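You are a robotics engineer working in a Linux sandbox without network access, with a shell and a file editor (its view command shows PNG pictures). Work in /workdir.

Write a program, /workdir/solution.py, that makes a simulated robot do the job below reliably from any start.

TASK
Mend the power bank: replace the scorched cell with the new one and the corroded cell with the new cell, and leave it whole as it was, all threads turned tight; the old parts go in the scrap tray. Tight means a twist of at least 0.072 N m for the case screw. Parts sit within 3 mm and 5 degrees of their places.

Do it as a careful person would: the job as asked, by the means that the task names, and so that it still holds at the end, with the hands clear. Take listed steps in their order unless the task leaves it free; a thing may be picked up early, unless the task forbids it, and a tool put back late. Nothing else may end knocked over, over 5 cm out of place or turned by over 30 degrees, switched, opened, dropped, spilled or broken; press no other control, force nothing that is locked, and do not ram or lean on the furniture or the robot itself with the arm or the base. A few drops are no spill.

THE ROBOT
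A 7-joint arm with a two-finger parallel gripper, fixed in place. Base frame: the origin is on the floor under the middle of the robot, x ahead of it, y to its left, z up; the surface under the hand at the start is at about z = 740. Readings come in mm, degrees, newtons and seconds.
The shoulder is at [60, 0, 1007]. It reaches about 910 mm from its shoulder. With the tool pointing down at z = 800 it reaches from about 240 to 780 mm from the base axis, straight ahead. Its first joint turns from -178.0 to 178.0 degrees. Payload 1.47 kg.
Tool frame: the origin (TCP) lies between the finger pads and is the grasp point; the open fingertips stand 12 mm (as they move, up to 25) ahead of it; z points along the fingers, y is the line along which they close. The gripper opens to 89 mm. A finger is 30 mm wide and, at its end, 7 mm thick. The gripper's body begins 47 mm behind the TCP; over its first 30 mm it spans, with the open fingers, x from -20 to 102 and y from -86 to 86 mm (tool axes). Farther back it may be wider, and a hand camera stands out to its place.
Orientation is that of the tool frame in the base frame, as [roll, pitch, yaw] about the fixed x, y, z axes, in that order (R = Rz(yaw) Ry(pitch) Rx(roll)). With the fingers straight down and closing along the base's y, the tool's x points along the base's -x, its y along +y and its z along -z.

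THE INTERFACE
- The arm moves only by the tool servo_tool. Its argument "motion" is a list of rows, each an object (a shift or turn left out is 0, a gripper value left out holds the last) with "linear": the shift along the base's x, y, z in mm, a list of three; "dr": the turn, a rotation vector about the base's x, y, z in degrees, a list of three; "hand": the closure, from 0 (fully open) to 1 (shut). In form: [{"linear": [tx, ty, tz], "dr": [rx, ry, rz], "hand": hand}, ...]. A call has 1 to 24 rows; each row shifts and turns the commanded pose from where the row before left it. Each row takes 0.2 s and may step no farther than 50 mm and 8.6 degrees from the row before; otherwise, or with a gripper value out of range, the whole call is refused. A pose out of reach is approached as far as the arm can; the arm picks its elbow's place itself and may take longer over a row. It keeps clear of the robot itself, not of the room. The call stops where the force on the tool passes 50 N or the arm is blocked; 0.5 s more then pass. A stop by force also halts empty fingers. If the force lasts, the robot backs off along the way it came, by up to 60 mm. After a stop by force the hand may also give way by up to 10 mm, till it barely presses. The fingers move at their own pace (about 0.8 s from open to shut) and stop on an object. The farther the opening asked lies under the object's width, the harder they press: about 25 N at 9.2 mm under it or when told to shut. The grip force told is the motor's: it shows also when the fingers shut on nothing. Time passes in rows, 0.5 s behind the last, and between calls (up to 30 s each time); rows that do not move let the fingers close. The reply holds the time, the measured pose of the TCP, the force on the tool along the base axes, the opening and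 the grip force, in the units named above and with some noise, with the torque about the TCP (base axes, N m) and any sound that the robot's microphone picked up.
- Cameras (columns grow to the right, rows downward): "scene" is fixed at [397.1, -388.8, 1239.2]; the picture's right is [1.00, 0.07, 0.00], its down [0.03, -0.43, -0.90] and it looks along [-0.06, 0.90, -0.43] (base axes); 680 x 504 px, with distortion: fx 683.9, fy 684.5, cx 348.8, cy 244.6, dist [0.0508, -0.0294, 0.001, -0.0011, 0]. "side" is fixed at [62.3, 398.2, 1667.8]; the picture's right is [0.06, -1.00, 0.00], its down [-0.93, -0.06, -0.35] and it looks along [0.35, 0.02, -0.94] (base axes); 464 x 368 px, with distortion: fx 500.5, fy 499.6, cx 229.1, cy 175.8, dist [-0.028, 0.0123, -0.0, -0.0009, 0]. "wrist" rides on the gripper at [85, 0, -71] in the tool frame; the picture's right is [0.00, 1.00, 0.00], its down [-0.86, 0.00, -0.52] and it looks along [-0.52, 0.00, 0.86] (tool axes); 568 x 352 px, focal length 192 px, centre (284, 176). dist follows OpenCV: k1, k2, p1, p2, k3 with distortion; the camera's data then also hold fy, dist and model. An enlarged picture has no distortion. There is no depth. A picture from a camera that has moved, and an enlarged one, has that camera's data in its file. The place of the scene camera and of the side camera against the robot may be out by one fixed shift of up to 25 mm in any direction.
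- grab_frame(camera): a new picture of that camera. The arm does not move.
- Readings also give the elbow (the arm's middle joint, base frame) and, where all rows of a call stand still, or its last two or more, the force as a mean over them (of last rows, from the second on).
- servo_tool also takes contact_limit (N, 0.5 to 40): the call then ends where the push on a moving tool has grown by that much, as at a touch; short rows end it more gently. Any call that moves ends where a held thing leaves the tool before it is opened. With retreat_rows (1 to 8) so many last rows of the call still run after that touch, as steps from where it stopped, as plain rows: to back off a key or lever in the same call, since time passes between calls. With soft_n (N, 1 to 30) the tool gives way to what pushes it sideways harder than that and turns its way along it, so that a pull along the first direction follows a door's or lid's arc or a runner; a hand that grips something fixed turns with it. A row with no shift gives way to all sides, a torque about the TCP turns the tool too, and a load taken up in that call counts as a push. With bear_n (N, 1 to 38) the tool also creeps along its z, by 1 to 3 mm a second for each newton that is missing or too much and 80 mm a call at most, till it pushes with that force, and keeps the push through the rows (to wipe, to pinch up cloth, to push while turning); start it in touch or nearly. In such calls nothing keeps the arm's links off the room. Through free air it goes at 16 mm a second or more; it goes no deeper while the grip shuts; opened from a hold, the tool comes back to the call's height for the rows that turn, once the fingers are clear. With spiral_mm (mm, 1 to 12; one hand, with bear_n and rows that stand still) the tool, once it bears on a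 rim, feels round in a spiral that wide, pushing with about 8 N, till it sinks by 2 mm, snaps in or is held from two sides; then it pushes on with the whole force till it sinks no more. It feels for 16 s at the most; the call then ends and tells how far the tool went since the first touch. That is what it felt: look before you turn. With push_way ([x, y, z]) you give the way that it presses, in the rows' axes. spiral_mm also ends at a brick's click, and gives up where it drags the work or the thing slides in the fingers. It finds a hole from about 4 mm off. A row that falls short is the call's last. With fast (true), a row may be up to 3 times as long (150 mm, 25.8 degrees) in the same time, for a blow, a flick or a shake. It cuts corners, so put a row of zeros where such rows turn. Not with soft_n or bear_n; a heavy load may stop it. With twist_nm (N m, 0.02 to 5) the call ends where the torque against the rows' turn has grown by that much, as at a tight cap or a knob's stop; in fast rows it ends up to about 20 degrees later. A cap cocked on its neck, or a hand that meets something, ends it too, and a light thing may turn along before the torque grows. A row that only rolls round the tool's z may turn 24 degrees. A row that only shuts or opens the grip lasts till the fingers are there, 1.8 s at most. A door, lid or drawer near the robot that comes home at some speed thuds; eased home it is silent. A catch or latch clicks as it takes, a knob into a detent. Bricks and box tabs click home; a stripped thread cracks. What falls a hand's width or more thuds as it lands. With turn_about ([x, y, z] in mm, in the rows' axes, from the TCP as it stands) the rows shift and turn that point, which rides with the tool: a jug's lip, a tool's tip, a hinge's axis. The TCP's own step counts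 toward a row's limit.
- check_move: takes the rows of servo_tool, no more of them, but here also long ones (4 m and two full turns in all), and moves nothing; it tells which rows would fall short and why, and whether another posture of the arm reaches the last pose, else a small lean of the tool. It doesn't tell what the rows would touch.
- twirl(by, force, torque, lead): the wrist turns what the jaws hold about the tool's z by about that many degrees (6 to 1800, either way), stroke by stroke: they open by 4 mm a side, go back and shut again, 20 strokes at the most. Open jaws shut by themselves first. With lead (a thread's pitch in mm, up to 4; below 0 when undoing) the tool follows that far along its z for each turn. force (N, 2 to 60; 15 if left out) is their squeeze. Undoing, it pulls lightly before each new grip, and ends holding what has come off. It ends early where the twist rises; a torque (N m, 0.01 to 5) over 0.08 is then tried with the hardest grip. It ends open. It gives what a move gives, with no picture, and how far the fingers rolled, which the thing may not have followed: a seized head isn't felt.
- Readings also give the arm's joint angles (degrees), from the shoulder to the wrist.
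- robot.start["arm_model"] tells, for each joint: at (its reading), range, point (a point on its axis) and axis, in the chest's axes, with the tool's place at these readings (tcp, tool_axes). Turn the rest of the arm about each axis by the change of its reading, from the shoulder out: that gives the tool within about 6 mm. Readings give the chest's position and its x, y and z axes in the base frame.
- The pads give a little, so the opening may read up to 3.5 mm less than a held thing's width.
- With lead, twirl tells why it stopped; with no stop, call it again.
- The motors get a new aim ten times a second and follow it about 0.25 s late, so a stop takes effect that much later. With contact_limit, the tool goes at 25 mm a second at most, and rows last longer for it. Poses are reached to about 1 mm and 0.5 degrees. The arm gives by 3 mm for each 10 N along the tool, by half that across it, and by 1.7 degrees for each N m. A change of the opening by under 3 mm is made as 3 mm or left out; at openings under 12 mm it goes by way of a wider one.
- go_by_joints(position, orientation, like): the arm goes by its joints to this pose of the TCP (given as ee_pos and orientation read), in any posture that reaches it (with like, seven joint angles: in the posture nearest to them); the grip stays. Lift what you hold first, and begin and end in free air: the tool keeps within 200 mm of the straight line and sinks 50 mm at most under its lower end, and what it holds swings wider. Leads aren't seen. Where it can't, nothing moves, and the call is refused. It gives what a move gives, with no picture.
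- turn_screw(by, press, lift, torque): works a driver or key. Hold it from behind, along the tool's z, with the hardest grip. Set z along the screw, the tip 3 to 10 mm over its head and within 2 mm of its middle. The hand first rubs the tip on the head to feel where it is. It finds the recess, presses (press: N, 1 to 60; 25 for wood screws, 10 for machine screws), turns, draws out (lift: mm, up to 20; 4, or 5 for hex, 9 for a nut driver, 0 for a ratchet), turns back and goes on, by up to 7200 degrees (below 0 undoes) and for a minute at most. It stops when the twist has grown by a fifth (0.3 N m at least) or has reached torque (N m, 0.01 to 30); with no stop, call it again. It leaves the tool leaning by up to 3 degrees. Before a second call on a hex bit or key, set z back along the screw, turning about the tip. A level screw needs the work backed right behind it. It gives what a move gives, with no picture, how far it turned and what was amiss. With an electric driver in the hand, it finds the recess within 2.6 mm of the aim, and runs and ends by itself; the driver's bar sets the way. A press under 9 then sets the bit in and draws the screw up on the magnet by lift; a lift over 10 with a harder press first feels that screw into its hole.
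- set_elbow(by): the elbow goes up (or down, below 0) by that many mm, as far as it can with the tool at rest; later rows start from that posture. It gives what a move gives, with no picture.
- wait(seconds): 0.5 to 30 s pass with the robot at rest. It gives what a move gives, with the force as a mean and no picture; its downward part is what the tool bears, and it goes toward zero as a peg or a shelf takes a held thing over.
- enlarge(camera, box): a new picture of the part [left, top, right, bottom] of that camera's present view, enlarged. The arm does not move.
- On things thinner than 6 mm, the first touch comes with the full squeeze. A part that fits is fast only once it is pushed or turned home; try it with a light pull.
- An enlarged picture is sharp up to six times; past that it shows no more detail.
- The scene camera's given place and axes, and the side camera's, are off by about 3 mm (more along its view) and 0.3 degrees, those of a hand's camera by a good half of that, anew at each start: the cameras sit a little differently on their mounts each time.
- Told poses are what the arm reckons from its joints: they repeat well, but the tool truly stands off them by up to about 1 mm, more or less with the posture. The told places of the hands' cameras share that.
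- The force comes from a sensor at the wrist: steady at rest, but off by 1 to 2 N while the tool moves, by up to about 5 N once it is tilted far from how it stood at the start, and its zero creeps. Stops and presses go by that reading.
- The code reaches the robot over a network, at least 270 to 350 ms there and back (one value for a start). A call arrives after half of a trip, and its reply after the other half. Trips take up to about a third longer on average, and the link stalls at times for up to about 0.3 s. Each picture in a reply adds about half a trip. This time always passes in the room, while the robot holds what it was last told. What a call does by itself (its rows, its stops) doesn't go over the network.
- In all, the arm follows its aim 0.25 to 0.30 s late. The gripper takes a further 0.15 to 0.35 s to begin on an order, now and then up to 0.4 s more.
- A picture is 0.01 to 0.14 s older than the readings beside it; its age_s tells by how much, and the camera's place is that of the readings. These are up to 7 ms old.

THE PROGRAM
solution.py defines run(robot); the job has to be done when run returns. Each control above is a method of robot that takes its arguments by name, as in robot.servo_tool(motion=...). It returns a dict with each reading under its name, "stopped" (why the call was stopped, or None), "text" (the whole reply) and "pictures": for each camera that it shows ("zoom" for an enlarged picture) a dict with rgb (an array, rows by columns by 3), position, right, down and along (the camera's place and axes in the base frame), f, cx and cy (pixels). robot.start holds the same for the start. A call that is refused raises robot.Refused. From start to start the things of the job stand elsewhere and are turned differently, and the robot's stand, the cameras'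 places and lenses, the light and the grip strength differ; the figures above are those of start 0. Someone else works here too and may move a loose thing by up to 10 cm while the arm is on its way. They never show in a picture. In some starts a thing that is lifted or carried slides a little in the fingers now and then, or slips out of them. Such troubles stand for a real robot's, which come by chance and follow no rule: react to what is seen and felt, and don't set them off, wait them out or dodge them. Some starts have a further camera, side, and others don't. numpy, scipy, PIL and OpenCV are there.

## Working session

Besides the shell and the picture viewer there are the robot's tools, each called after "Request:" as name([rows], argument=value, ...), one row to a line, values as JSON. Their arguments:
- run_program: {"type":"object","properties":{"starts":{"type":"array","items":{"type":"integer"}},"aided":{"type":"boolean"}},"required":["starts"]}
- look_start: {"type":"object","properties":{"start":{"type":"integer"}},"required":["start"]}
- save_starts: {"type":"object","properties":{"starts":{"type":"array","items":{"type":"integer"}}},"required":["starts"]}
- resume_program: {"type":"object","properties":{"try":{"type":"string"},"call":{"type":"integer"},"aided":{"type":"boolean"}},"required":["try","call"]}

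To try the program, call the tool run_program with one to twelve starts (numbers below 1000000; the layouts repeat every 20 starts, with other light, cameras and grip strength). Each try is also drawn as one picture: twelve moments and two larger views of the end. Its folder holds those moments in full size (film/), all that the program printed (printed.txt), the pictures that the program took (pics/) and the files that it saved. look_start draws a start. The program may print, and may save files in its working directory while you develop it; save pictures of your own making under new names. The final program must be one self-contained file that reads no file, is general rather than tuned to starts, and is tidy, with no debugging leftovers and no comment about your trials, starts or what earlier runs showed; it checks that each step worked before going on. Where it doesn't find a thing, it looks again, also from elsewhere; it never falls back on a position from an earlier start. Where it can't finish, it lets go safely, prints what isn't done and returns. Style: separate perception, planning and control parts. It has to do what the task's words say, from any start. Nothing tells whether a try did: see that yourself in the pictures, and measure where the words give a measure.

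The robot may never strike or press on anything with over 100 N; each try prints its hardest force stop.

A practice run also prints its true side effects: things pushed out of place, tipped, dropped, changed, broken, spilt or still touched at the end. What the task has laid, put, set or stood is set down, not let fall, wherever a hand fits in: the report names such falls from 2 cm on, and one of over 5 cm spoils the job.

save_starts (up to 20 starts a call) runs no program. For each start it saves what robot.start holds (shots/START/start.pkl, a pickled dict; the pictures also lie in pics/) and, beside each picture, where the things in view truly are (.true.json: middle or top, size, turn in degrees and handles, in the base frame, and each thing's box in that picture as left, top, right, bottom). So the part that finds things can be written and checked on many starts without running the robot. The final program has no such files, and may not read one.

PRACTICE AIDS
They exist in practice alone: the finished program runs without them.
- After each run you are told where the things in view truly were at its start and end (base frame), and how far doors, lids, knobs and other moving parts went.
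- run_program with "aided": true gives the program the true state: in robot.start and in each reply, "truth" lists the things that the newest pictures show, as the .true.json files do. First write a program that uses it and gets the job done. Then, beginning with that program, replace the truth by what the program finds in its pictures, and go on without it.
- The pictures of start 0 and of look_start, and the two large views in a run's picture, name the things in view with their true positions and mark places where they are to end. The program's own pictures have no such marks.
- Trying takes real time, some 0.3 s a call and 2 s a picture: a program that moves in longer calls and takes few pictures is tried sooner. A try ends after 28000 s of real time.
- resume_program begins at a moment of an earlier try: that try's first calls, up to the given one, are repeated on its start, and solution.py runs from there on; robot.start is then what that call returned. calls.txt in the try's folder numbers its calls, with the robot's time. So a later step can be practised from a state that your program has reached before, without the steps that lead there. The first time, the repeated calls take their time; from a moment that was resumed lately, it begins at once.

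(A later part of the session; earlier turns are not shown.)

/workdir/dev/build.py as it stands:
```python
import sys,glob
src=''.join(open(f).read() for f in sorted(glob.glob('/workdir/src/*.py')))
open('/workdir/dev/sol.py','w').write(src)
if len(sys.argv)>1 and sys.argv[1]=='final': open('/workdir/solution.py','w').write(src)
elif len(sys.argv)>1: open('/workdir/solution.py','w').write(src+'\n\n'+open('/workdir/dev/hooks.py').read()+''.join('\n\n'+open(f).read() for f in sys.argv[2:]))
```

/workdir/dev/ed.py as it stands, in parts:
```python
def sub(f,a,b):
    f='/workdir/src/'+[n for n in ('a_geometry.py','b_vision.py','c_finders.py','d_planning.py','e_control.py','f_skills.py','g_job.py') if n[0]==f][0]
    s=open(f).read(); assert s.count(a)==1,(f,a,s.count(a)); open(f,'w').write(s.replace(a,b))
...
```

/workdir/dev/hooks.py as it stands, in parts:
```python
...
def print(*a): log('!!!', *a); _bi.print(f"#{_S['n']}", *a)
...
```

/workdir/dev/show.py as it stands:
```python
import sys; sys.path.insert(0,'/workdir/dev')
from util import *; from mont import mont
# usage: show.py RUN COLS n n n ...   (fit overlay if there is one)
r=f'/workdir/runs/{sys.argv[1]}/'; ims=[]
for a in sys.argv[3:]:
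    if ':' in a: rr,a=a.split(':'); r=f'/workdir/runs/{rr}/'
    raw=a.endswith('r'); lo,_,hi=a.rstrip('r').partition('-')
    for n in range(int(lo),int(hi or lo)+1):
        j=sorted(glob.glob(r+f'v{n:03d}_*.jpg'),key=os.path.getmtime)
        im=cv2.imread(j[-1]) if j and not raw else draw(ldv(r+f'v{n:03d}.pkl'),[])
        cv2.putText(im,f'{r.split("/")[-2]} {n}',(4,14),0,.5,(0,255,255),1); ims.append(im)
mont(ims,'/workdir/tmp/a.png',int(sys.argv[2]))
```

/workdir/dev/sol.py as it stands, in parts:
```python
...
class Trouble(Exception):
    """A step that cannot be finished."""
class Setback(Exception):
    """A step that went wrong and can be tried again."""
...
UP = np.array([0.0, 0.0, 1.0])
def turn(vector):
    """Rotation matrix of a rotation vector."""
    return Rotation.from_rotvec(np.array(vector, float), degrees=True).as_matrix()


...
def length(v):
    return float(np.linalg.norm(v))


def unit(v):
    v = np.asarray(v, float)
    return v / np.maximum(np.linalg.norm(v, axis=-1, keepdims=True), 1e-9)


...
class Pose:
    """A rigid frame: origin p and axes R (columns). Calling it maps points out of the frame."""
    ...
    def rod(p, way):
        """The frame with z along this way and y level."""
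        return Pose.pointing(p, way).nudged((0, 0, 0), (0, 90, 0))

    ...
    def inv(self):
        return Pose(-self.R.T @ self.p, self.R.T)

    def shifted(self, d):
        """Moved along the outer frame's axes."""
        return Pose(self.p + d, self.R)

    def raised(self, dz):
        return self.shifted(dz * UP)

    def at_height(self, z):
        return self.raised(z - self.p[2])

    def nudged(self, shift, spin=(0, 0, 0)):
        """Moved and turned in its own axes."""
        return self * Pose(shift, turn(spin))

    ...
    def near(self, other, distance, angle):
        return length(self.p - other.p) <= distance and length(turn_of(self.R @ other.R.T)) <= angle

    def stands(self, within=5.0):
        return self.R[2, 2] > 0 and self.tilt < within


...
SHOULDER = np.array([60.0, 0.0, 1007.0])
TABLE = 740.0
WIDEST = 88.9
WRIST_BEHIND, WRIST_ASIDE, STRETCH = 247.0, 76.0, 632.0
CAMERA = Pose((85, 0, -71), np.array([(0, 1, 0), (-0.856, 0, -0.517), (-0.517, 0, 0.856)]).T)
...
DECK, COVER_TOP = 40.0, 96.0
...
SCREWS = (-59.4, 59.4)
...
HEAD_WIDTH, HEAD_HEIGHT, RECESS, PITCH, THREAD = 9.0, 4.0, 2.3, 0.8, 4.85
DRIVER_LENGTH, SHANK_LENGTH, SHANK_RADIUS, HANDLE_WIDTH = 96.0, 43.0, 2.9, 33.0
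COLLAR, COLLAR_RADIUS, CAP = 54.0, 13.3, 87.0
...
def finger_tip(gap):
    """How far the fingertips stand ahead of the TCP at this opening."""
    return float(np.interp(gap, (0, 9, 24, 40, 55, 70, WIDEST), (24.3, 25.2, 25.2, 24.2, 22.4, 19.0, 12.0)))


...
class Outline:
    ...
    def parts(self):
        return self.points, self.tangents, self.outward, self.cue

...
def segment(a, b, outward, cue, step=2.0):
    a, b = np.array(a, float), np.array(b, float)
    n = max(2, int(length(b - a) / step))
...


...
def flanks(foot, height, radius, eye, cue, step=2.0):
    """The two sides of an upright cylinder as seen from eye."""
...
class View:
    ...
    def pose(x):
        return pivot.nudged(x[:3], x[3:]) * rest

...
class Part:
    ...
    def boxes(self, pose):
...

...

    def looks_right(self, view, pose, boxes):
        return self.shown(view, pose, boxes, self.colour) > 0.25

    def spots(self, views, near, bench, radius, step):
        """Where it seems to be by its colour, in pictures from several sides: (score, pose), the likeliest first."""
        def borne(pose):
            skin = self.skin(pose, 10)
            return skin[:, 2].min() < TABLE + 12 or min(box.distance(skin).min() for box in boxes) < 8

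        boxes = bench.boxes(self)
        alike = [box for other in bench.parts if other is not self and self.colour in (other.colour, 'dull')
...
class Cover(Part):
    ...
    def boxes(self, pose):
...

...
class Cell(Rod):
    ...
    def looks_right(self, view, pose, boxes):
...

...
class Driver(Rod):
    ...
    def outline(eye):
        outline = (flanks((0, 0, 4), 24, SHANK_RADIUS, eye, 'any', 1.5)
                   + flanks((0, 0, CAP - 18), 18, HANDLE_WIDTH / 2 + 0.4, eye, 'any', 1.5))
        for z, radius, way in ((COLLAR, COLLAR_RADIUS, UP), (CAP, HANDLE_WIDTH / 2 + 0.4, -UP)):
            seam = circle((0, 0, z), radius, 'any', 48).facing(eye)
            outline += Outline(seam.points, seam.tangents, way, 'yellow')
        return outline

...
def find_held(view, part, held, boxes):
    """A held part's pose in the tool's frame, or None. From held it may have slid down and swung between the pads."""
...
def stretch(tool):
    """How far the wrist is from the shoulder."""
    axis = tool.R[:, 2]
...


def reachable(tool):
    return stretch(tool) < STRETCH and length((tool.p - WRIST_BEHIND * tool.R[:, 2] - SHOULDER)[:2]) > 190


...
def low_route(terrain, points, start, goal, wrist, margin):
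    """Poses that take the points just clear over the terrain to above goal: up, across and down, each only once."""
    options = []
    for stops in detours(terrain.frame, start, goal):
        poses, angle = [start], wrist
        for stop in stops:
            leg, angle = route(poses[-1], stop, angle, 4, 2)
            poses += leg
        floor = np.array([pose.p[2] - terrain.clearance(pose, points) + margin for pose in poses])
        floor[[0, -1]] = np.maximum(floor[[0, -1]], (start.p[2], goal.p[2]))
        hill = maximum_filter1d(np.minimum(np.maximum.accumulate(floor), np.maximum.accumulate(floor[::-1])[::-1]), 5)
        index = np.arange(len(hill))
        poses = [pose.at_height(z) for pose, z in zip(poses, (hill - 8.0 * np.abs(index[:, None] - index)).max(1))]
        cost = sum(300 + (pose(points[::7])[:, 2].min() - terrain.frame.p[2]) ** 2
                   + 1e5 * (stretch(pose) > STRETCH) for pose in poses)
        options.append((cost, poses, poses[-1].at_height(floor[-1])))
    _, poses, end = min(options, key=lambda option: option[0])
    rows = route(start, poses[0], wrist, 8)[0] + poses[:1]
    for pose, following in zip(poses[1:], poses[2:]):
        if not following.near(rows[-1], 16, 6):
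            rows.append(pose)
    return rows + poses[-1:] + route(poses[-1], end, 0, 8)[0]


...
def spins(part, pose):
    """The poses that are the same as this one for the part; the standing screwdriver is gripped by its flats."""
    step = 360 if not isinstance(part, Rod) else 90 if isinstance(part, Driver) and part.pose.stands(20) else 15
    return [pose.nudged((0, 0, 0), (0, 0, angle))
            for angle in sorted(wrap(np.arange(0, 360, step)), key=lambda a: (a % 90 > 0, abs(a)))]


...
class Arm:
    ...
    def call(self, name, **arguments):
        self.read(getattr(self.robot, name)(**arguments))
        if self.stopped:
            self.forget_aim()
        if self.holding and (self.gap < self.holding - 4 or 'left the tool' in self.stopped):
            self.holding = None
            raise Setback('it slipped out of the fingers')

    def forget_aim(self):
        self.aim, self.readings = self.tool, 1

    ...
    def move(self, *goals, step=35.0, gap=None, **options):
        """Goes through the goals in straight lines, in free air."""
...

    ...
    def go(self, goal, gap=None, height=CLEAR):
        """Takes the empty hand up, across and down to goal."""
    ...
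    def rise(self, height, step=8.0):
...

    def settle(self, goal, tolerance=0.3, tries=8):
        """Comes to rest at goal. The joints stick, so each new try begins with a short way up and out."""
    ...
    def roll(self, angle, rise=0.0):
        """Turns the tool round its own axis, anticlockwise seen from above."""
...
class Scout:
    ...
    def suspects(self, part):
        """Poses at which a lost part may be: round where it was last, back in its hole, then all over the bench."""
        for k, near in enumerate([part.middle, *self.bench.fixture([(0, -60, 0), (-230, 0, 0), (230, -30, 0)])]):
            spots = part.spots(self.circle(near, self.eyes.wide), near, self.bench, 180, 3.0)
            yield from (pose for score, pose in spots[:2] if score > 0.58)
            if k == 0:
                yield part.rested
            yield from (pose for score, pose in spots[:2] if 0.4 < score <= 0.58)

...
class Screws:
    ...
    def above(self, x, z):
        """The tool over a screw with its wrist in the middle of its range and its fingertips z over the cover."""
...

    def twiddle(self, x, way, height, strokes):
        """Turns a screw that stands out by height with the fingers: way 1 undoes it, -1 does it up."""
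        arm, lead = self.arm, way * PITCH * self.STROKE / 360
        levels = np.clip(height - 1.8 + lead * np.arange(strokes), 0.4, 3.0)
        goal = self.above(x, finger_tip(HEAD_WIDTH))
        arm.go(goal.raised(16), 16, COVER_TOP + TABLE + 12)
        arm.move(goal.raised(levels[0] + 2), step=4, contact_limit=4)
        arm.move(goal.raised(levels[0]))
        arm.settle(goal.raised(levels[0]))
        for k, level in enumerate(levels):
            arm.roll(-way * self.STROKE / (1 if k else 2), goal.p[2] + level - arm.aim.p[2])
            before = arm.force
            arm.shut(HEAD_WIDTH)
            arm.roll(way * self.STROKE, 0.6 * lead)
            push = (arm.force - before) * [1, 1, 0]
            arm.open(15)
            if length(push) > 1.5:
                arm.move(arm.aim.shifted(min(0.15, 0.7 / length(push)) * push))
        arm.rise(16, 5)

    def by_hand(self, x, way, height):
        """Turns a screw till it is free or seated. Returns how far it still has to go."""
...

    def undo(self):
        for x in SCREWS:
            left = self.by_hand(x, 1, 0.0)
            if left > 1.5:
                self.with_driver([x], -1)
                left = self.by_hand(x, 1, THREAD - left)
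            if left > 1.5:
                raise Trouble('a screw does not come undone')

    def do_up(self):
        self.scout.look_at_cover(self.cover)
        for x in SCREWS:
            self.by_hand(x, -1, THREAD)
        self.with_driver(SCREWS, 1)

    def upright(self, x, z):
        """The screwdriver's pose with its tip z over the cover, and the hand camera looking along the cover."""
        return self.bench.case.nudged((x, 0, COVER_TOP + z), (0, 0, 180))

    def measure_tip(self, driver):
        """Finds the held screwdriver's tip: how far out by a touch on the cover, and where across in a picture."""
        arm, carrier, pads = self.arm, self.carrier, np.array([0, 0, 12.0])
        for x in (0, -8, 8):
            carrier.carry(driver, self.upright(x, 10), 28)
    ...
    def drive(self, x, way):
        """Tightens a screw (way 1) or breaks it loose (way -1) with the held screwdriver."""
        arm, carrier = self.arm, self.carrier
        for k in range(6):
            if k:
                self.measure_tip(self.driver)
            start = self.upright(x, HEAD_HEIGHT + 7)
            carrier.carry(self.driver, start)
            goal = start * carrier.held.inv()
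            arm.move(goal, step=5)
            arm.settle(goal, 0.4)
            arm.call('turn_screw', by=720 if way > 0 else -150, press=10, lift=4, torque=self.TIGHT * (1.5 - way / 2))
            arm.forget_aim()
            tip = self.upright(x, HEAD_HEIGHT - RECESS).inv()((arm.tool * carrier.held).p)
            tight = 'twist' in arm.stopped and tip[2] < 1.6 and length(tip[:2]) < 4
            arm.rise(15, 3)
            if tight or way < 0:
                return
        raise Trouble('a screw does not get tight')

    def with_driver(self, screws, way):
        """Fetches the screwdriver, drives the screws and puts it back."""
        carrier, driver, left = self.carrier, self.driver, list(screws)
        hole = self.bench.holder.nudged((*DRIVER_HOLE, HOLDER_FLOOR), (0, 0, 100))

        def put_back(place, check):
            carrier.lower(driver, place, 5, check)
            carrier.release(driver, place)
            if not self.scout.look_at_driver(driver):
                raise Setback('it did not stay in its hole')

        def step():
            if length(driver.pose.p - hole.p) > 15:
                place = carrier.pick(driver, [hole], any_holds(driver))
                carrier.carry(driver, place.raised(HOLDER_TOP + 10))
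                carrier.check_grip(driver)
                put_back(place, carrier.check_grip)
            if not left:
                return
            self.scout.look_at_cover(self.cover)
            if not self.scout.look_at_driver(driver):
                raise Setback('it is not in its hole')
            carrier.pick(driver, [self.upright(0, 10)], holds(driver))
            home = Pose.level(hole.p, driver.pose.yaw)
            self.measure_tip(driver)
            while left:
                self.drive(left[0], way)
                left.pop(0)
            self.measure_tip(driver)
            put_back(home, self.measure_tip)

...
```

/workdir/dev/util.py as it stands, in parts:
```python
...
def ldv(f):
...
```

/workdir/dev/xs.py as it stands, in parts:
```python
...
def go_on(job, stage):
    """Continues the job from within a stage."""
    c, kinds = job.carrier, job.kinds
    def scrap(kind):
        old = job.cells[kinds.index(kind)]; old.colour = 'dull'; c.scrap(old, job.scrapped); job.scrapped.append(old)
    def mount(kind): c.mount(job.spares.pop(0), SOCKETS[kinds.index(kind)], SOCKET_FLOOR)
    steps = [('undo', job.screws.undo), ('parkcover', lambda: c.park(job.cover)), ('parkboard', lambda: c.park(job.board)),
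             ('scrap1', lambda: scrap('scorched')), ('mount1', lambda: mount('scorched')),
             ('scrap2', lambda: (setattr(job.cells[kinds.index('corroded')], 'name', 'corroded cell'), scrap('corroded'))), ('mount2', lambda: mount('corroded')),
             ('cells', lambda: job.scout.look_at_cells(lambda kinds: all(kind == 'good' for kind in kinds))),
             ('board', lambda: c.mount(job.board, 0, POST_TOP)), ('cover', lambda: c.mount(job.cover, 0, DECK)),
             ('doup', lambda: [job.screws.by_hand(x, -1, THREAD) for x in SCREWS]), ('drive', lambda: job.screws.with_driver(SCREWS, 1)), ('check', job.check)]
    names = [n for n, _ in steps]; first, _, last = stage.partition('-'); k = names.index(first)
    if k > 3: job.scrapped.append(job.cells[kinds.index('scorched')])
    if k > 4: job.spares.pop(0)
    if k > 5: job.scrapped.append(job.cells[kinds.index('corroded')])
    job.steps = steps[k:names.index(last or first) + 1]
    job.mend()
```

```bash
cd /workdir && ls runs | tr '\n' ' ' | fold -w 220; echo; for d in runs/02[5-9]_* runs/03*_* runs/04[0-2]_*; do if [ -s $d/printed.txt ]; then echo "$(basename $d): $(grep -v '^$' $d/printed.txt | cut -c1-70 | head -8 | tr '\n' '|')"; fi; done | cut -c1-420
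```

```text
002_start0 003_start0 004_start0 005_start0 006_start0 007_start0 008_start0 009_start0 010_start0 011_start0 012_start0 013_start0 014_start1 014_start10 014_start11 014_start12 014_start14 014_start17 014_start2 014_st
art3 014_start4 014_start5 014_start6 014_start8 015_start0 015_start1 015_start10 015_start12 015_start14 015_start15 015_start16 015_start18 015_start2 015_start5 015_start6 015_start9 016_start0 016_start12 017_start0
 018_start0 018_start1 018_start10 018_start14 018_start2 018_start3 019_start3 020_start0 021_start10 021_start2 021_start4 021_start5 022_start20 022_start21 022_start23 022_start25 022_start26 022_start27 022_start28 
022_start29 022_start30 022_start31 022_start32 022_start33 023_start26 024_start28 025_start29 026_start21 027_start34 027_start35 027_start36 027_start37 027_start38 027_start39 027_start40 027_start41 027_start42 027_
start43 027_start44 027_start46 028_start47 028_start48 028_start49 028_start50 028_start51 028_start52 028_start53 028_start54 028_start55 028_start56 028_start57 028_start58 029_start54 030_start56 031_start50 032_star
t54 033_start50 034_start54 035_start50 036_start53 037_start56 038_start60 038_start61 038_start62 038_start63 038_start64 038_start65 038_start66 038_start67 038_start68 038_start69 038_start70 038_start71 039_start66 
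040_start71 041_start68 042_start72 042_start73 042_start74 042_start75 042_start76 042_start77 042_start78 042_start79 042_start81 042_start86 042_start90 042_start91 043_start100 043_start101 043_start102 043_start103 
043_start92 043_start93 043_start94 043_start95 043_start96 043_start97 043_start98 043_start99 044_start99 045_start99 046_start99 047_start99 
027_start34: #215 The corroded cell: it did not stay where it was put.|#226 Stopped: the corroded cell is not to be found. Not done: replacin|
027_start35: #226 The corroded cell: it did not stay where it was put.|#237 Stopped: the corroded cell is not to be found. Not done: replacin|
027_start36: #162 The scorched cell: it is not where it was.|#173 Stopped: the scorched cell is not to be found. Not done: replacin|
027_start37: #220 The corroded cell: it did not stay where it was put.|#231 Stopped: the corroded cell is not to be found. Not done: replacin|
027_start38: #162 The scorched cell: it is not where it was.|#173 Stopped: the scorched cell is not to be found. Not done: replacin|
027_start39: #215 The corroded cell: it did not stay where it was put.|#226 Stopped: the corroded cell is not to be found. Not done: replacin|
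027_start40: #221 The corroded cell: it did not stay where it was put.|#232 Stopped: the corroded cell is not to be found. Not done: replacin|
027_start41: #213 The corroded cell: it did not stay where it was put.|#224 Stopped: the corroded cell is not to be found. Not done: replacin|
027_start42: #162 The scorched cell: it is not where it was.|#173 Stopped: the scorched cell is not to be found. Not done: replacin|
027_start43: #212 The corroded cell: it did not stay where it was put.|#223 Stopped: the corroded cell is not to be found. Not done: replacin|
027_start44: #214 The corroded cell: it did not stay where it was put.|#225 Stopped: the corroded cell is not to be found. Not done: replacin|
027_start46: #214 The corroded cell: it did not stay where it was put.|#225 Stopped: the corroded cell is not to be found. Not done: replacin|
028_start50: #172 The scorched cell: it slipped out of the fingers.|#184 Stopped: the scorched cell is not to be found. Not done: replacin|
028_start53: #244 The board: it is not where it was.|#255 Stopped: the board is not to be found. Not done: closing the case|
028_start54: #190 The new cell: it slipped out of the fingers.|#201 Stopped: the new cell is not to be found. Not done: replacing the|
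028_start56: #407 The screwdriver: its tip is not to be seen.|#420 Stopped: the screwdriver is not to be found. Not done: tightening|
032_start54: f mount(kind): c.mount(job.spares.pop(0), SOCKETS[kinds.index(kind)], |                     ~~~~~~~^^^^^^^^^^^^^^^^^^^^^^^^^^^^^^^^^^^^^^^^^^|  File "solution.py", line 1698, in mount|    self.persist(part, step)|    ~~~~~~~~~~~~^^^^^^^^^^^^|  File "solution.py", line 1540, in persist|    self.scout.hunt(part)|    ~~~~~~~~~~~~~~~^^^^^^|
033_start50: dex(kind)]; old.colour = 'dull'; c.scrap(old, job.scrapped); job.scrap|                                                             ~~~~~~~^^|  File "solution.py", line 1687, in scrap|    self.persist(cell, step)|    ~~~~~~~~~~~~^^^^^^^^^^^^|  File "solution.py", line 1540, in persist|    self.scout.hunt(part)|    ~~~~~~~~~~~~~~~^^^^^^|
035_start50: #35 The scorched cell: it did not stay where it was put.|
038_start60: #147 The board: injected drop.|#198 The scorched cell: injected drop.|#225 The scorched cell: the fingers shut to 0 mm, not to 16.|#248 The scorched cell: there is no way to grip it.|#270 The scorched cell: there is no way to grip it.|#292 The scorched cell: there is no way to grip it.|#314 The scorched cell: there is no way to grip it.|#336 The scorched cell: there is no way to grip it.|
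038_start61: #169 The scorched cell: injected drop.|#227 The scorched cell: it does not go into its place.|#279 The new cell: injected drop.|#397 The corroded cell: injected drop.|#448 The new cell: injected drop.|#500 The board: injected drop.|#522 The board: there is no way to grip it.|#544 The board: there is no way to grip it.|
038_start62: #146 The board: injected drop.|#166 The board: there is no way to grip it.|#186 The board: there is no way to grip it.|#206 The board: there is no way to grip it.|#226 The board: there is no way to grip it.|#246 The board: there is no way to grip it.|#266 The board: there is no way to grip it.|#286 The board: there is no way to grip it.|
038_start63: #176 The scorched cell: injected drop.|#237 The new cell: injected drop.|#292 The corroded cell: injected drop.|#314 The corroded cell: there is no way to grip it.|#336 The corroded cell: there is no way to grip it.|#358 The corroded cell: there is no way to grip it.|#380 The corroded cell: there is no way to grip it.|#402 The corroded cell: there is no way to grip it.|
038_start64: #148 The board: injected drop.|#177 The board: there is no way to grip it.|#197 The board: there is no way to grip it.|#217 The board: there is no way to grip it.|#237 The board: there is no way to grip it.|#257 The board: there is no way to grip it.|#277 The board: there is no way to grip it.|#297 The board: there is no way to grip it.|
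038_start65: #145 The board: injected drop.|#196 The scorched cell: injected drop.|#218 The scorched cell: there is no way to grip it.|#240 The scorched cell: there is no way to grip it.|#262 The scorched cell: there is no way to grip it.|#284 The scorched cell: there is no way to grip it.|#306 The scorched cell: there is no way to grip it.|#328 The scorched cell: there is no way to grip it.|
038_start66: #147 The board: injected drop.|#200 The scorched cell: injected drop.|#232 The new cell: injected drop.|solution.py:1954: RuntimeWarning: invalid value encountered in arcsin|  return f"{np.round(q.p, 2)} y{q.yaw:.1f} t{np.round(np.degrees(np.ar|#350 The corroded cell: injected drop.|#397 Not done: putting the corroded cell in the tray, as the corroded |#412 The new cell: injected drop.|
038_start67: #147 The board: injected drop.|#198 The scorched cell: injected drop.|#231 The scorched cell: the tray is gone.|#285 The new cell: injected drop.|#335 The corroded cell: injected drop.|#419 Not done: putting the corroded cell in the tray, as the corroded |#427 Stopped: the cells in the case seem to be ['good', 'good', 'good'|
038_start68: #147 The board: injected drop.|#167 The board: there is no way to grip it.|#187 The board: there is no way to grip it.|#207 The board: there is no way to grip it.|#227 The board: there is no way to grip it.|#247 The board: there is no way to grip it.|#267 The board: there is no way to grip it.|#287 The board: there is no way to grip it.|
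038_start69: #153 The board: injected drop.|#173 The board: there is no way to grip it.|#193 The board: there is no way to grip it.|#213 The board: there is no way to grip it.|#233 The board: there is no way to grip it.|#253 The board: there is no way to grip it.|#273 The board: there is no way to grip it.|#293 The board: there is no way to grip it.|
038_start70: #174 The scorched cell: injected drop.|#233 The new cell: injected drop.|#390 The new cell: there is no way to grip it.|#475 The corroded cell: injected drop.|#509 The new cell: injected drop.|#556 Stopped: the cells in the case seem to be ['good', 'good', None, |
038_start71: #151 The board: injected drop.|#202 The scorched cell: injected drop.|#253 The new cell: injected drop.|solution.py:1954: RuntimeWarning: invalid value encountered in arcsin|  return f"{np.round(q.p, 2)} y{q.yaw:.1f} t{np.round(np.degrees(np.ar|#411 The new cell: there is no way to grip it.|#466 The corroded cell: injected drop.|#488 The corroded cell: there is no way to grip it.|
039_start66: now 1270.1 [441.9, 215.0, 890.2] [179.9, 0.0, 44.8] [-102.7, -57.3, 96|elbow 1272.0 [442.0, 214.9, 890.8] [179.9, -0.1, 44.8] [-123.4, -31.5,|t: 1272.0|ee_pos: [442.0, 214.9, 890.8]|orientation: [179.9, -0.1, 44.8]|contact_force: [-0.2, -1.1, -0.3]|ft_torque: [0.15, -0.02, 0.0]|finger_gap: 27.5|
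040_start71: now 966.0 [565.4, 4.0, 900.4] [179.9, 0.1, 135.0] [21.4, 46.3, -40.9, |elbow 967.5 [565.8, 4.1, 899.9] [179.9, 0.1, 135.0] [17.2, 44.4, -32.3|t: 967.5|ee_pos: [565.8, 4.1, 899.9]|orientation: [179.9, 0.1, 135.0]|contact_force: [0.4, -0.3, 0.0]|ft_torque: [0.06, 0.08, -0.01]|finger_gap: 88.8|
041_start68: now 497.5 [431.2, 154.5, 900.0] [180.0, 0.2, -134.9] [-61.6, 75.0, 107|elbow 499.3 [431.0, 154.4, 900.2] [180.0, 0.1, -134.9] [-78.8, 31.0, 1|t: 499.3|ee_pos: [431.0, 154.4, 900.2]|orientation: [180.0, 0.1, -134.9]|contact_force: [0.0, 0.2, -0.2]|ft_torque: [-0.02, 0.0, 0.02]|finger_gap: 88.9|
042_start73: #170 The scorched cell: injected drop.|#220 The new cell: injected drop.|#319 The board: injected drop.|#352 The board: it is not where it was.|#376 The board: it is not where it was.|#400 The board: it is not where it was.|#424 The board: it is not where it was.|#448 The board: it is not where it was.|
042_start74: #145 The board: injected drop.|#167 The board: it is not where it was.|#191 The board: it is not where it was.|#213 The board: it is not where it was.|#239 The board: the arm does not reach there.|#265 The board: the hand met something on its way.|#303 The board: it did not stay where it was put.|#395 The corroded cell: injected drop.|
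042_start75: #153 The board: injected drop.|#203 The scorched cell: injected drop.|#236 The new cell: injected drop.|#312 The new cell: injected drop.|#548 The screwdriver: injected drop.|
042_start76: #173 The scorched cell: injected drop.|#249 The corroded cell: injected drop.|#359 The cover: injected drop.|#536 Stopped: the cover is not to be found. Not done: closing the case|
042_start77: #173 The scorched cell: injected drop.|#224 The new cell: injected drop.|#449 The screwdriver: injected drop.|#490 The screwdriver: there is no way to grip it.|#521 The screwdriver: there is no way to grip it.|#552 The screwdriver: there is no way to grip it.|#583 The screwdriver: there is no way to grip it.|#614 The screwdriver: there is no way to grip it.|
042_start78: #196 The new cell: injected drop.|#269 The new cell: injected drop.|#490 The screwdriver: injected drop.|
042_start79: #178 The scorched cell: injected drop.|#239 The new cell: injected drop.|#487 The screwdriver: injected drop.|#554 Stopped: the screwdriver is not to be found. Not done: tightening|
042_start81: #195 The new cell: injected drop.|#281 The corroded cell: injected drop.|#335 The new cell: injected drop.|#442 The cover: injected drop.|#526 Stopped: the cover is not to be found. Not done: closing the case|
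042_start86: #167 The scorched cell: injected drop.|#222 The corroded cell: injected drop.|#444 The screwdriver: injected drop.|#513 Stopped: the screwdriver is not to be found. Not done: tightening|
042_start90: #189 The new cell: it slipped out of the fingers.|#222 The new cell: injected drop.|#274 The corroded cell: injected drop.|#323 Not done: putting the corroded cell in the tray, as the corroded |#337 The new cell: injected drop.|#415 The cover: injected drop.|#482 Stopped: the cover is not to be found. Not done: closing the case|
042_start91: #167 The scorched cell: injected drop.|#434 The screwdriver: injected drop.|#501 Stopped: the screwdriver is not to be found. Not done: tightening|
```

```bash
cd /workdir && for s in 97 98; do awk '/DROP screwdriver/{f=1} f && /pic v/' runs/043_start$s/log.txt | head -24 | awk '{printf "%s ", $3}'; echo; done; grep -h "out of reach" runs/043_start92/log.txt | head -2 | cut -c150-420; cat tmp/hunts.py
```

```text
v099 v100 v101 v102 v103 v104 v105 v106 v107 v108 v109 v110 v111 v112 v113 v114 v115 v116 v117 v118 
v116 v117 v118 v119 v120 v121 v122 v123 v124 v125 v126 v127 v128 v129 v130 v131 v132 v133 v134 v135 v136 v137 v138 v139 
84]  {'out of reach, approached as far as the arm can': "row 14 (row 14: the arm would meet the robot's body; short by 4.0 mm and 2.0 degrees)"}
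84]  {'out of reach, approached as far as the arm can': "row 1 (row 1: the arm would meet the robot's body; short by 8.0 mm and 5.0 degrees)"}
import sys,time,re; sys.path.insert(0,'/workdir/dev')
from util import *; import sol; from sol import *
def hunts(pat):
    """(run, part name, first picture numbers of wide circles, close circles with result)"""
    for d in sorted(glob.glob('/workdir/runs/'+pat)):
        if not os.path.exists(d+'/log.txt'): continue
        name=None; buf=[]
        for l in open(d+'/log.txt'):
            m=re.match(r'!!! The (.*?):',l)
            if m: name=m[1]
            m=re.search(r'pic v(\d+) circle<(\w+)',l)
            if m:
                buf.append(int(m[1]))
                if len(buf)==4:
                    if name: yield os.path.basename(d),name,m[2],buf
                    buf=[]
def load(run,name,ns):
    vs=[ldv(f'/workdir/runs/{run}/v{n:03d}.pkl') for n in ns]; b=vs[0].bench
    c=[p for p in b.parts if p.name==name]
    part=next((p for p in c if getattr(p,'lost',False)),c[0] if c else None)
    centre=np.mean([v.tool.nudged((-45,0,0)).p for v in vs],0); centre[2]=max(TABLE+30,part.middle[2] if part and kind=='suspects' else 0)
    return vs,b,part,centre
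if __name__=='__main__':
    seen=set()
    for run,name,kind,ns in hunts(sys.argv[1]):
        if not re.search(sys.argv[2],name): continue
        vs,b,part,centre=load(run,name,ns)
        if part is None: continue
        key=(run,name,kind,tuple(np.round(centre[:2]/25)))
        if key in seen: continue
        seen.add(key)
        t=time.time()
        if kind=='suspects':
            sp=part.spots(vs,centre,b,180,3.0)
            print(run,name,ns[0],'wide ',[(round(s,2),np.round(b.fixture.inv()(p((0,0,part.height/2)))).astype(int).tolist()) for s,p in sp[:3]],'%.1fs'%(time.time()-t),flush=True)
        else:
            sh=[]; f0=sol.fit_pose
            def fp(*a,**k):
                r=f0(*a,**k); sh.append(round(r[1],2)); return r
            s0=part.spots; sc=[]
            def sp(*a):
                r=s0(*a); sc.append(round(r[0][0],2)); return r
            sol.fit_pose=fp; part.spots=sp; p=find_fallen(vs,part,centre,b); sol.fit_pose=f0
            print(run,name,ns[0],'   close',sc,max(sh),p and (np.round(b.fixture.inv()(p((0,0,part.height/2)))).astype(int).tolist(),np.round(b.fixture.R.T@p.R[:,2],2).tolist()),'%.1fs'%(time.time()-t),flush=True)
```

```bash
cd /workdir && python3 dev/show.py 043_start97 3 107-110r 043_start98:124-127r 132r
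```

```text
(no output)
```

View /workdir/tmp/a.png

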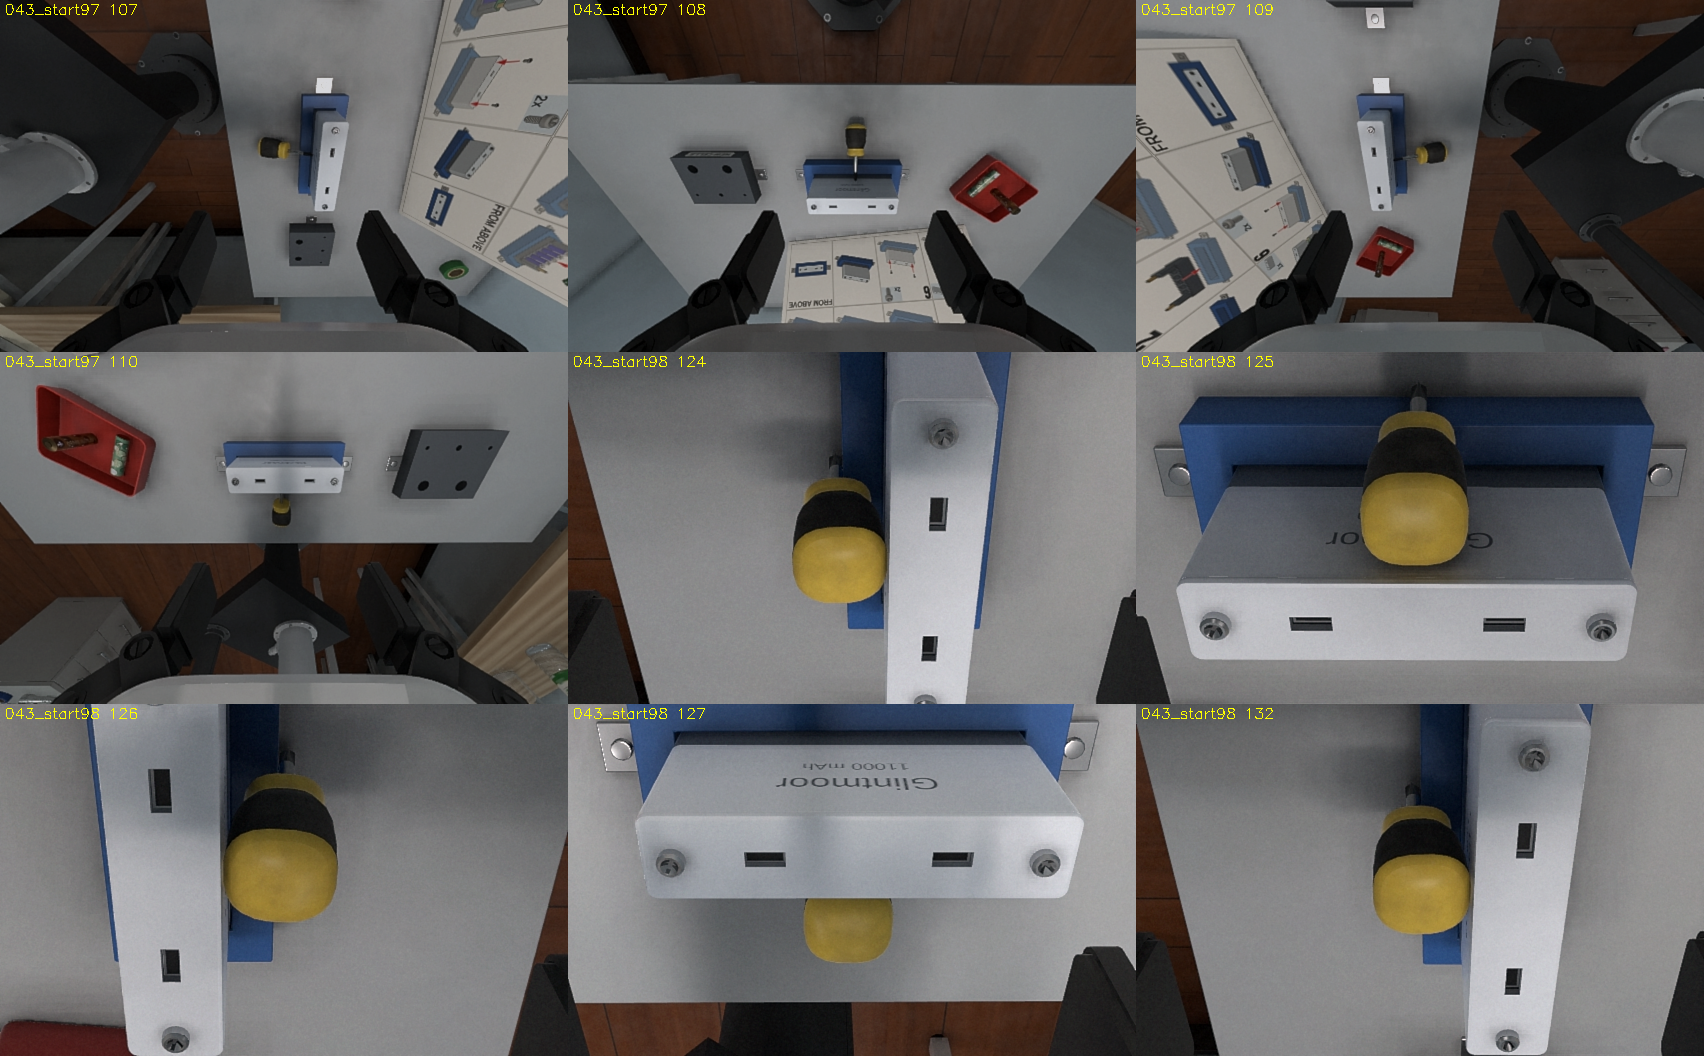

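```bash
cd /workdir && rm -rf src_047 && cp -r src src_047 && cat dev/ed.py && python3 - <<'EOF'
import sys; sys.path.insert(0,'dev')
from ed import *
sub('c', '''        outline = (flanks((0, 0, 4), 24, SHANK_RADIUS, eye, 'any', 1.5)
                   + flanks((0, 0, CAP - 18), 18, HANDLE_WIDTH / 2 + 0.4, eye, 'any', 1.5))
''', '''        across = 0.5 * unit(np.cross(UP, eye))
        outline = (segment(-across, across, -UP, 'dark', 0.08) + flanks((0, 0, 4), 24, SHANK_RADIUS, eye, 'any', 1.5)
                   + flanks((0, 0, CAP - 18), 18, HANDLE_WIDTH / 2 + 0.4, eye, 'any', 1.5))
''')
sub('c', '''    def looks_right(self, view, pose, boxes):
        return True

''', '''    def looks_right(self, view, pose, boxes):
        return True

    def attitudes(self, pose):
        """Standing, it hides its collar: so it may also stand or lean under the yellow that was found."""
        ways = [UP] + [turn([0, 0, yaw]) @ turn([20, 0, 0]) @ UP for yaw in range(0, 360, 60)]
        cap = pose(self.marks.mean(0))
        return super().attitudes(pose) + [Pose.rod(cap, way).nudged((0, 0, -CAP)) for way in ways]

''')
sub('f', "if 0.4 < score <= 0.58)", "if 0.15 < score <= 0.58)")
sub('d', '''def reachable(tool):
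    return stretch(tool) < STRETCH and length((tool.p - WRIST_BEHIND * tool.R[:, 2] - SHOULDER)[:2]) > 190
''', '''def wrist_out(tool):
    """The level way from the shoulder's axis to the wrist."""
    return (tool.p - WRIST_BEHIND * tool.R[:, 2] - SHOULDER) * [1, 1, 0]


def reachable(tool):
    return stretch(tool) < STRETCH and length(wrist_out(tool)) > WRIST_NEAREST


def pushed_out(tool):
    """The pose, shifted away from the robot till the wrist keeps clear of its body."""
    return tool.shifted(unit(wrist_out(tool)) * max(0, WRIST_NEAREST - length(wrist_out(tool))))
''')
sub('a', "WRIST_BEHIND, WRIST_ASIDE, STRETCH = 247.0, 76.0, 632.0", "WRIST_BEHIND, WRIST_ASIDE, WRIST_NEAREST, STRETCH = 247.0, 76.0, 200.0, 632.0")
sub('d', "            poses += leg\n", "            poses += map(pushed_out, leg)\n")
sub('d', '''    step = 360 if not isinstance(part, Rod) else 90 if isinstance(part, Driver) and part.pose.stands(20) else 15
''', '''    step = 360 if not isinstance(part, Rod) else 90 if isinstance(part, Driver) and part.pose is not part.hunted else 15
''')
sub('d', "the standing screwdriver is gripped by its flats.", "the screwdriver in its hole is gripped by its flats.")
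sub('e', '''            if self.stopped:
                return False
        return True
''', '''            if self.stopped:
                return False
            if not self.tool.near(self.aim, 20, 15):
                self.forget_aim()
                raise Setback('the arm does not reach there')
        return True
''')
EOF
python3 dev/build.py && python3 tmp/hunts.py '043_start9[2-8]' screwdriver 2>&1 | grep close
```

```text
def sub(f,a,b):
    f='/workdir/src/'+[n for n in ('a_geometry.py','b_vision.py','c_finders.py','d_planning.py','e_control.py','f_skills.py','g_job.py') if n[0]==f][0]
    s=open(f).read(); assert s.count(a)==1,(f,a,s.count(a)); open(f,'w').write(s.replace(a,b))
def between(f,a,b,new):
    import glob; p=glob.glob(f'/workdir/src/{f}_*.py')[0]; s=open(p).read(); i=s.index(a); j=s.index(b,i) if b else len(s)
    open(p,'w').write(s[:i]+new+s[j:])
043_start92 screwdriver 140    close [0.47] 0.91 ([252, 27, 52], [0.04, 0.0, 1.0]) 2.8s
043_start92 screwdriver 144    close [0.41] 0.86 ([252, 28, 52], [0.05, -0.0, 1.0]) 2.7s
043_start92 screwdriver 159    close [0.72] 0.99 ([141, -18, 14], [-0.97, 0.13, 0.19]) 2.0s
043_start92 screwdriver 177    close [0.72] 0.98 ([-41, -120, 14], [-0.91, 0.4, 0.12]) 2.1s
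043_start92 screwdriver 190    close [0.67] 0.98 ([-153, -91, 16], [-0.99, -0.11, 0.13]) 2.0s
043_start92 screwdriver 199    close [0.67] 0.99 ([-111, -129, 16], [-0.74, -0.66, 0.13]) 2.0s
043_start93 screwdriver 68    close [-1.0] 0.32 None 1.2s
043_start94 screwdriver 210    close [-0.85] 0.33 None 1.1s
043_start94 screwdriver 214    close [0.77] 0.99 ([8, -82, 14], [0.23, -0.97, 0.12]) 2.0s
043_start95 screwdriver 79    close [0.71] 0.98 ([-75, -108, 14], [0.94, -0.31, 0.12]) 2.0s
043_start96 screwdriver 90    close [-1.0] 0.37 None 1.2s
043_start96 screwdriver 94    close [0.66] 0.99 ([-29, -75, 14], [-0.83, -0.55, 0.12]) 2.0s
043_start97 screwdriver 103    close [-1.0] 0.29 None 1.4s
043_start98 screwdriver 120    close [-1.0] 0.28 None 1.3s
043_start98 screwdriver 124    close [0.48] 0.84 ([-2, -33, 48], [0.0, -0.0, 1.0]) 2.7s
043_start98 screwdriver 140    close [0.53] 0.62 None 2.4s
043_start98 screwdriver 144    close [0.5] 0.56 None 2.6s
```

```bash
cd /workdir && python3 - <<'EOF'
import sys; sys.path.insert(0,'dev')
from ed import *
sub('c', '''        ways = [UP] + [turn([0, 0, yaw]) @ turn([20, 0, 0]) @ UP for yaw in range(0, 360, 60)]
        cap = pose(self.marks.mean(0))
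        return super().attitudes(pose) + [Pose.rod(cap, way).nudged((0, 0, -CAP)) for way in ways]
''', '''        ways = [UP] + [turn([0, 0, yaw]) @ turn([15, 0, 0]) @ UP for yaw in range(0, 360, 60)]
        cap = max(pose([(0, 0, COLLAR - 6), (0, 0, CAP + 3)]), key=lambda end: end[2])
        standing = [Pose.rod(cap, way).nudged((0, 0, -CAP)).at_height(TABLE) for way in ways]
        return super().attitudes(pose) + standing
''')
EOF
python3 dev/build.py && python3 tmp/hunts.py '043_start9[28]' screwdriver 2>&1 | grep close | grep -v "159\|177\|190\|199"
cat > tmp/t20.py <<'EOF'
import sys; sys.path.insert(0,'/workdir/dev')
from util import *; import sol; from sol import *
for run,ns in (('043_start92',(163,181,182,183,184,185,194,203)),):
    for n in ns:
        v=ldv(f'/workdir/runs/{run}/v{n:03d}.pkl'); b=v.bench; d=b.parts[9]
        r=find_held(v,d,v.held,b.boxes(d))
        f=lambda h: (np.round(b.fixture.inv()((v.tool*h).p),1).tolist(), np.round(np.degrees(np.arcsin((b.fixture.R.T@(v.tool*h).R[:,2])[:2])),1).tolist(), np.round(h.p,1).tolist())
        print(n, f(v.held), '->', r and f(r))
EOF
python3 tmp/t20.py
```

```text
043_start92 screwdriver 140    close [0.47] 0.92 ([252, 27, 52], [0.04, 0.0, 1.0]) 2.9s
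043_start92 screwdriver 144    close [0.41] 0.9 ([252, 28, 52], [0.05, -0.0, 1.0]) 2.7s
043_start98 screwdriver 120    close [-1.0] 0.2 None 1.4s
043_start98 screwdriver 124    close [0.48] 0.92 ([-2, -33, 48], [0.0, -0.0, 1.0]) 2.7s
043_start98 screwdriver 140    close [0.53] 0.8 ([3, -34, 48], [-0.0, -0.0, 1.0]) 2.6s
043_start98 screwdriver 144    close [0.5] 0.94 ([0, -38, 48], [0.06, 0.13, 0.99]) 2.6s
163 ([249.7, 28.0, 44.4], [-0.1, 0.0], [50.4, -0.0, 56.7]) -> ([250.1, 27.7, 44.0], [-0.6, 1.5], [50.9, -0.4, 56.5])
181 ([250.1, 27.6, 43.9], [0.1, -0.0], [44.2, -0.0, 67.8]) -> ([249.9, 28.3, 44.1], [-0.2, 2.5], [43.6, 0.1, 68.2])
182 ([249.8, 27.9, 36.0], [0.0, -0.1], [34.4, 0.1, 74.1]) -> ([251.8, 16.6, 35.3], [-1.7, 10.4], [43.9, 0.1, 67.8])
183 ([249.0, 28.0, 30.3], [-0.1, 0.0], [37.9, 0.1, 72.5]) -> ([254.8, 5.5, 33.0], [-4.1, 16.8], [53.5, -1.8, 55.1])
184 ([249.6, 25.0, 23.7], [-0.0, 0.1], [39.9, -1.5, 68.3]) -> ([252.8, 17.4, 30.3], [-3.4, 14.6], [40.7, -3.2, 57.9])
185 ([255.7, 26.7, 35.3], [-0.1, -0.3], [41.1, -3.2, 57.4]) -> ([263.5, -17.1, 33.1], [-4.7, 23.7], [64.2, -3.1, 19.4])
194 ([-73.8, -95.1, 16.4], [-45.5, -39.0], [44.5, -0.0, 67.9]) -> ([-74.3, -95.5, 15.5], [-46.4, -39.7], [43.5, -0.1, 68.5])
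203 ([-73.0, -157.1, 22.6], [-46.7, -42.2], [31.5, -0.0, 82.0]) -> ([-71.8, -154.2, 20.5], [-46.3, -43.2], [31.7, -1.3, 85.5])
```

```bash
cd /workdir && python3 - <<'EOF'
import sys; sys.path.insert(0,'dev')
from ed import *
sub('f', '''    def twiddle(self, x, way, height, strokes):
        """Turns a screw that stands out by height with the fingers: way 1 undoes it, -1 does it up."""
        arm, lead = self.arm, way * PITCH * self.STROKE / 360
        levels = np.clip(height - 1.8 + lead * np.arange(strokes), 0.4, 3.0)
        goal = self.above(x, finger_tip(HEAD_WIDTH))
        arm.go(goal.raised(16), 16, COVER_TOP + TABLE + 12)
        arm.move(goal.raised(levels[0] + 2), step=4, contact_limit=4)
        arm.move(goal.raised(levels[0]))
        arm.settle(goal.raised(levels[0]))
        for k, level in enumerate(levels):
            arm.roll(-way * self.STROKE / (1 if k else 2), goal.p[2] + level - arm.aim.p[2])
''', '''    def straddle(self, x, level):
        """Takes the open fingers round a screw's head, with their tips this far over the cover."""
        arm, goal = self.arm, self.above(x, finger_tip(HEAD_WIDTH) + level)
        arm.go(goal.raised(16 - level), 16, COVER_TOP + TABLE + 12)
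        arm.move(goal.raised(2), step=4, contact_limit=4)
        arm.move(goal)
        arm.settle(goal)

    def twiddle(self, x, way, height, strokes):
        """Turns a screw that stands out by height with the fingers: way 1 undoes it, -1 does it up."""
        arm, lead = self.arm, way * PITCH * self.STROKE / 360
        levels = np.clip(height - 1.8 + lead * np.arange(strokes), 0.4, 3.0)
        self.straddle(x, levels[0])
        for k, level in enumerate(levels):
            goal = self.above(x, finger_tip(HEAD_WIDTH) + level)
            arm.roll(-way * self.STROKE / (1 if k else 2), goal.p[2] - arm.aim.p[2])
''')
sub('f', '''    def undo(self):
''', '''    def wring(self, x):
        """Does a seated screw up as hard as the fingers can."""
        self.straddle(x, 0.2)
        self.arm.call('twirl', by=240, force=60, torque=self.TIGHT)
        self.arm.forget_aim()
        self.arm.rise(16, 5)

    def undo(self):
''')
sub('f', '''            self.by_hand(x, -1, THREAD)
        self.with_driver(SCREWS, 1)
''', '''            self.by_hand(x, -1, THREAD)
        left = list(SCREWS)
        try:
            self.with_driver(left, 1)
        except Trouble as trouble:
            print(f'Not done: putting the screwdriver back, as {trouble}.')
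        for x in left:
            self.wring(x)
        if left:
            raise Trouble('a screw is only as tight as the fingers could turn it')
''')
sub('f', '''        """Tightens a screw (way 1) or breaks it loose (way -1) with the held screwdriver."""''',
 '''        """Tightens a screw (way 1) or breaks it loose (way -1) with the held screwdriver. Returns whether it did."""''')
sub('f', '''                return
        raise Trouble('a screw does not get tight')
''', '''                return True
        return False
''')
sub('f', '''    def with_driver(self, screws, way):
        """Fetches the screwdriver, drives the screws and puts it back."""
        carrier, driver, left = self.carrier, self.driver, list(screws)
''', '''    def with_driver(self, left, way):
        """Fetches the screwdriver, drives the screws that are left, strikes them off and puts it back."""
        carrier, driver = self.carrier, self.driver
''')
sub('f', '''            while left:
                self.drive(left[0], way)
                left.pop(0)
''', '''            for x in list(left):
                if self.drive(x, way):
                    left.remove(x)
''')
EOF
sed -i 's/job.screws.with_driver(SCREWS, 1)/job.screws.with_driver(list(SCREWS), 1)/' dev/xs.py; python3 dev/build.py; cat tmp/t10.py
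```

```text
import sys; sys.path.insert(0,'/workdir/tmp')
from lay import *
import time
for k,b in benches().items():
    parked(b); out=[]; t0=time.time()
    def d(plan): return 'NONE' if not plan else f"{(plan[1]*plan[0].tool).tilt:.0f}/{(plan[2]*plan[0].tool).tilt:.0f}@{plan[0].tool((0,0,12))[2]:.0f}"
    for i,j in ((1,7),(3,8)):
        c=b.parts[2+i]; plan=choose_hold(c,any_holds(c),tray_places(b,c),Terrain(b,c),[]); out.append('scrap '+d(plan)+(str(np.round(b.tray.inv()(plan[2].p)[:2])) if plan else ''))
        if plan: c.pose=plan[2]
        n=b.parts[j]; plan=choose_hold(n,holds(n),[b.socket(SOCKETS[i])],Terrain(b,n),[]); out.append('new '+d(plan))
        if plan: n.pose=plan[2]
    for p,z in ((b.parts[1],POST_TOP),(b.parts[0],DECK)):
        plan=choose_hold(p,any_holds(p),[b.case.raised(z)],Terrain(b,p),[]); out.append(p.name+' '+d(plan)+' r%.0f'%length((p.pose.p-SHOULDER)[:2])); p.pose=plan[2]
    p=b.parts[9]; out.append('drv '+d(choose_hold(p,holds(p),[b.case.nudged((0,0,COVER_TOP+10),(0,0,180))],Terrain(b,p),[])))
    print(k,' | '.join(out),'%.1fs'%(time.time()-t0))
```

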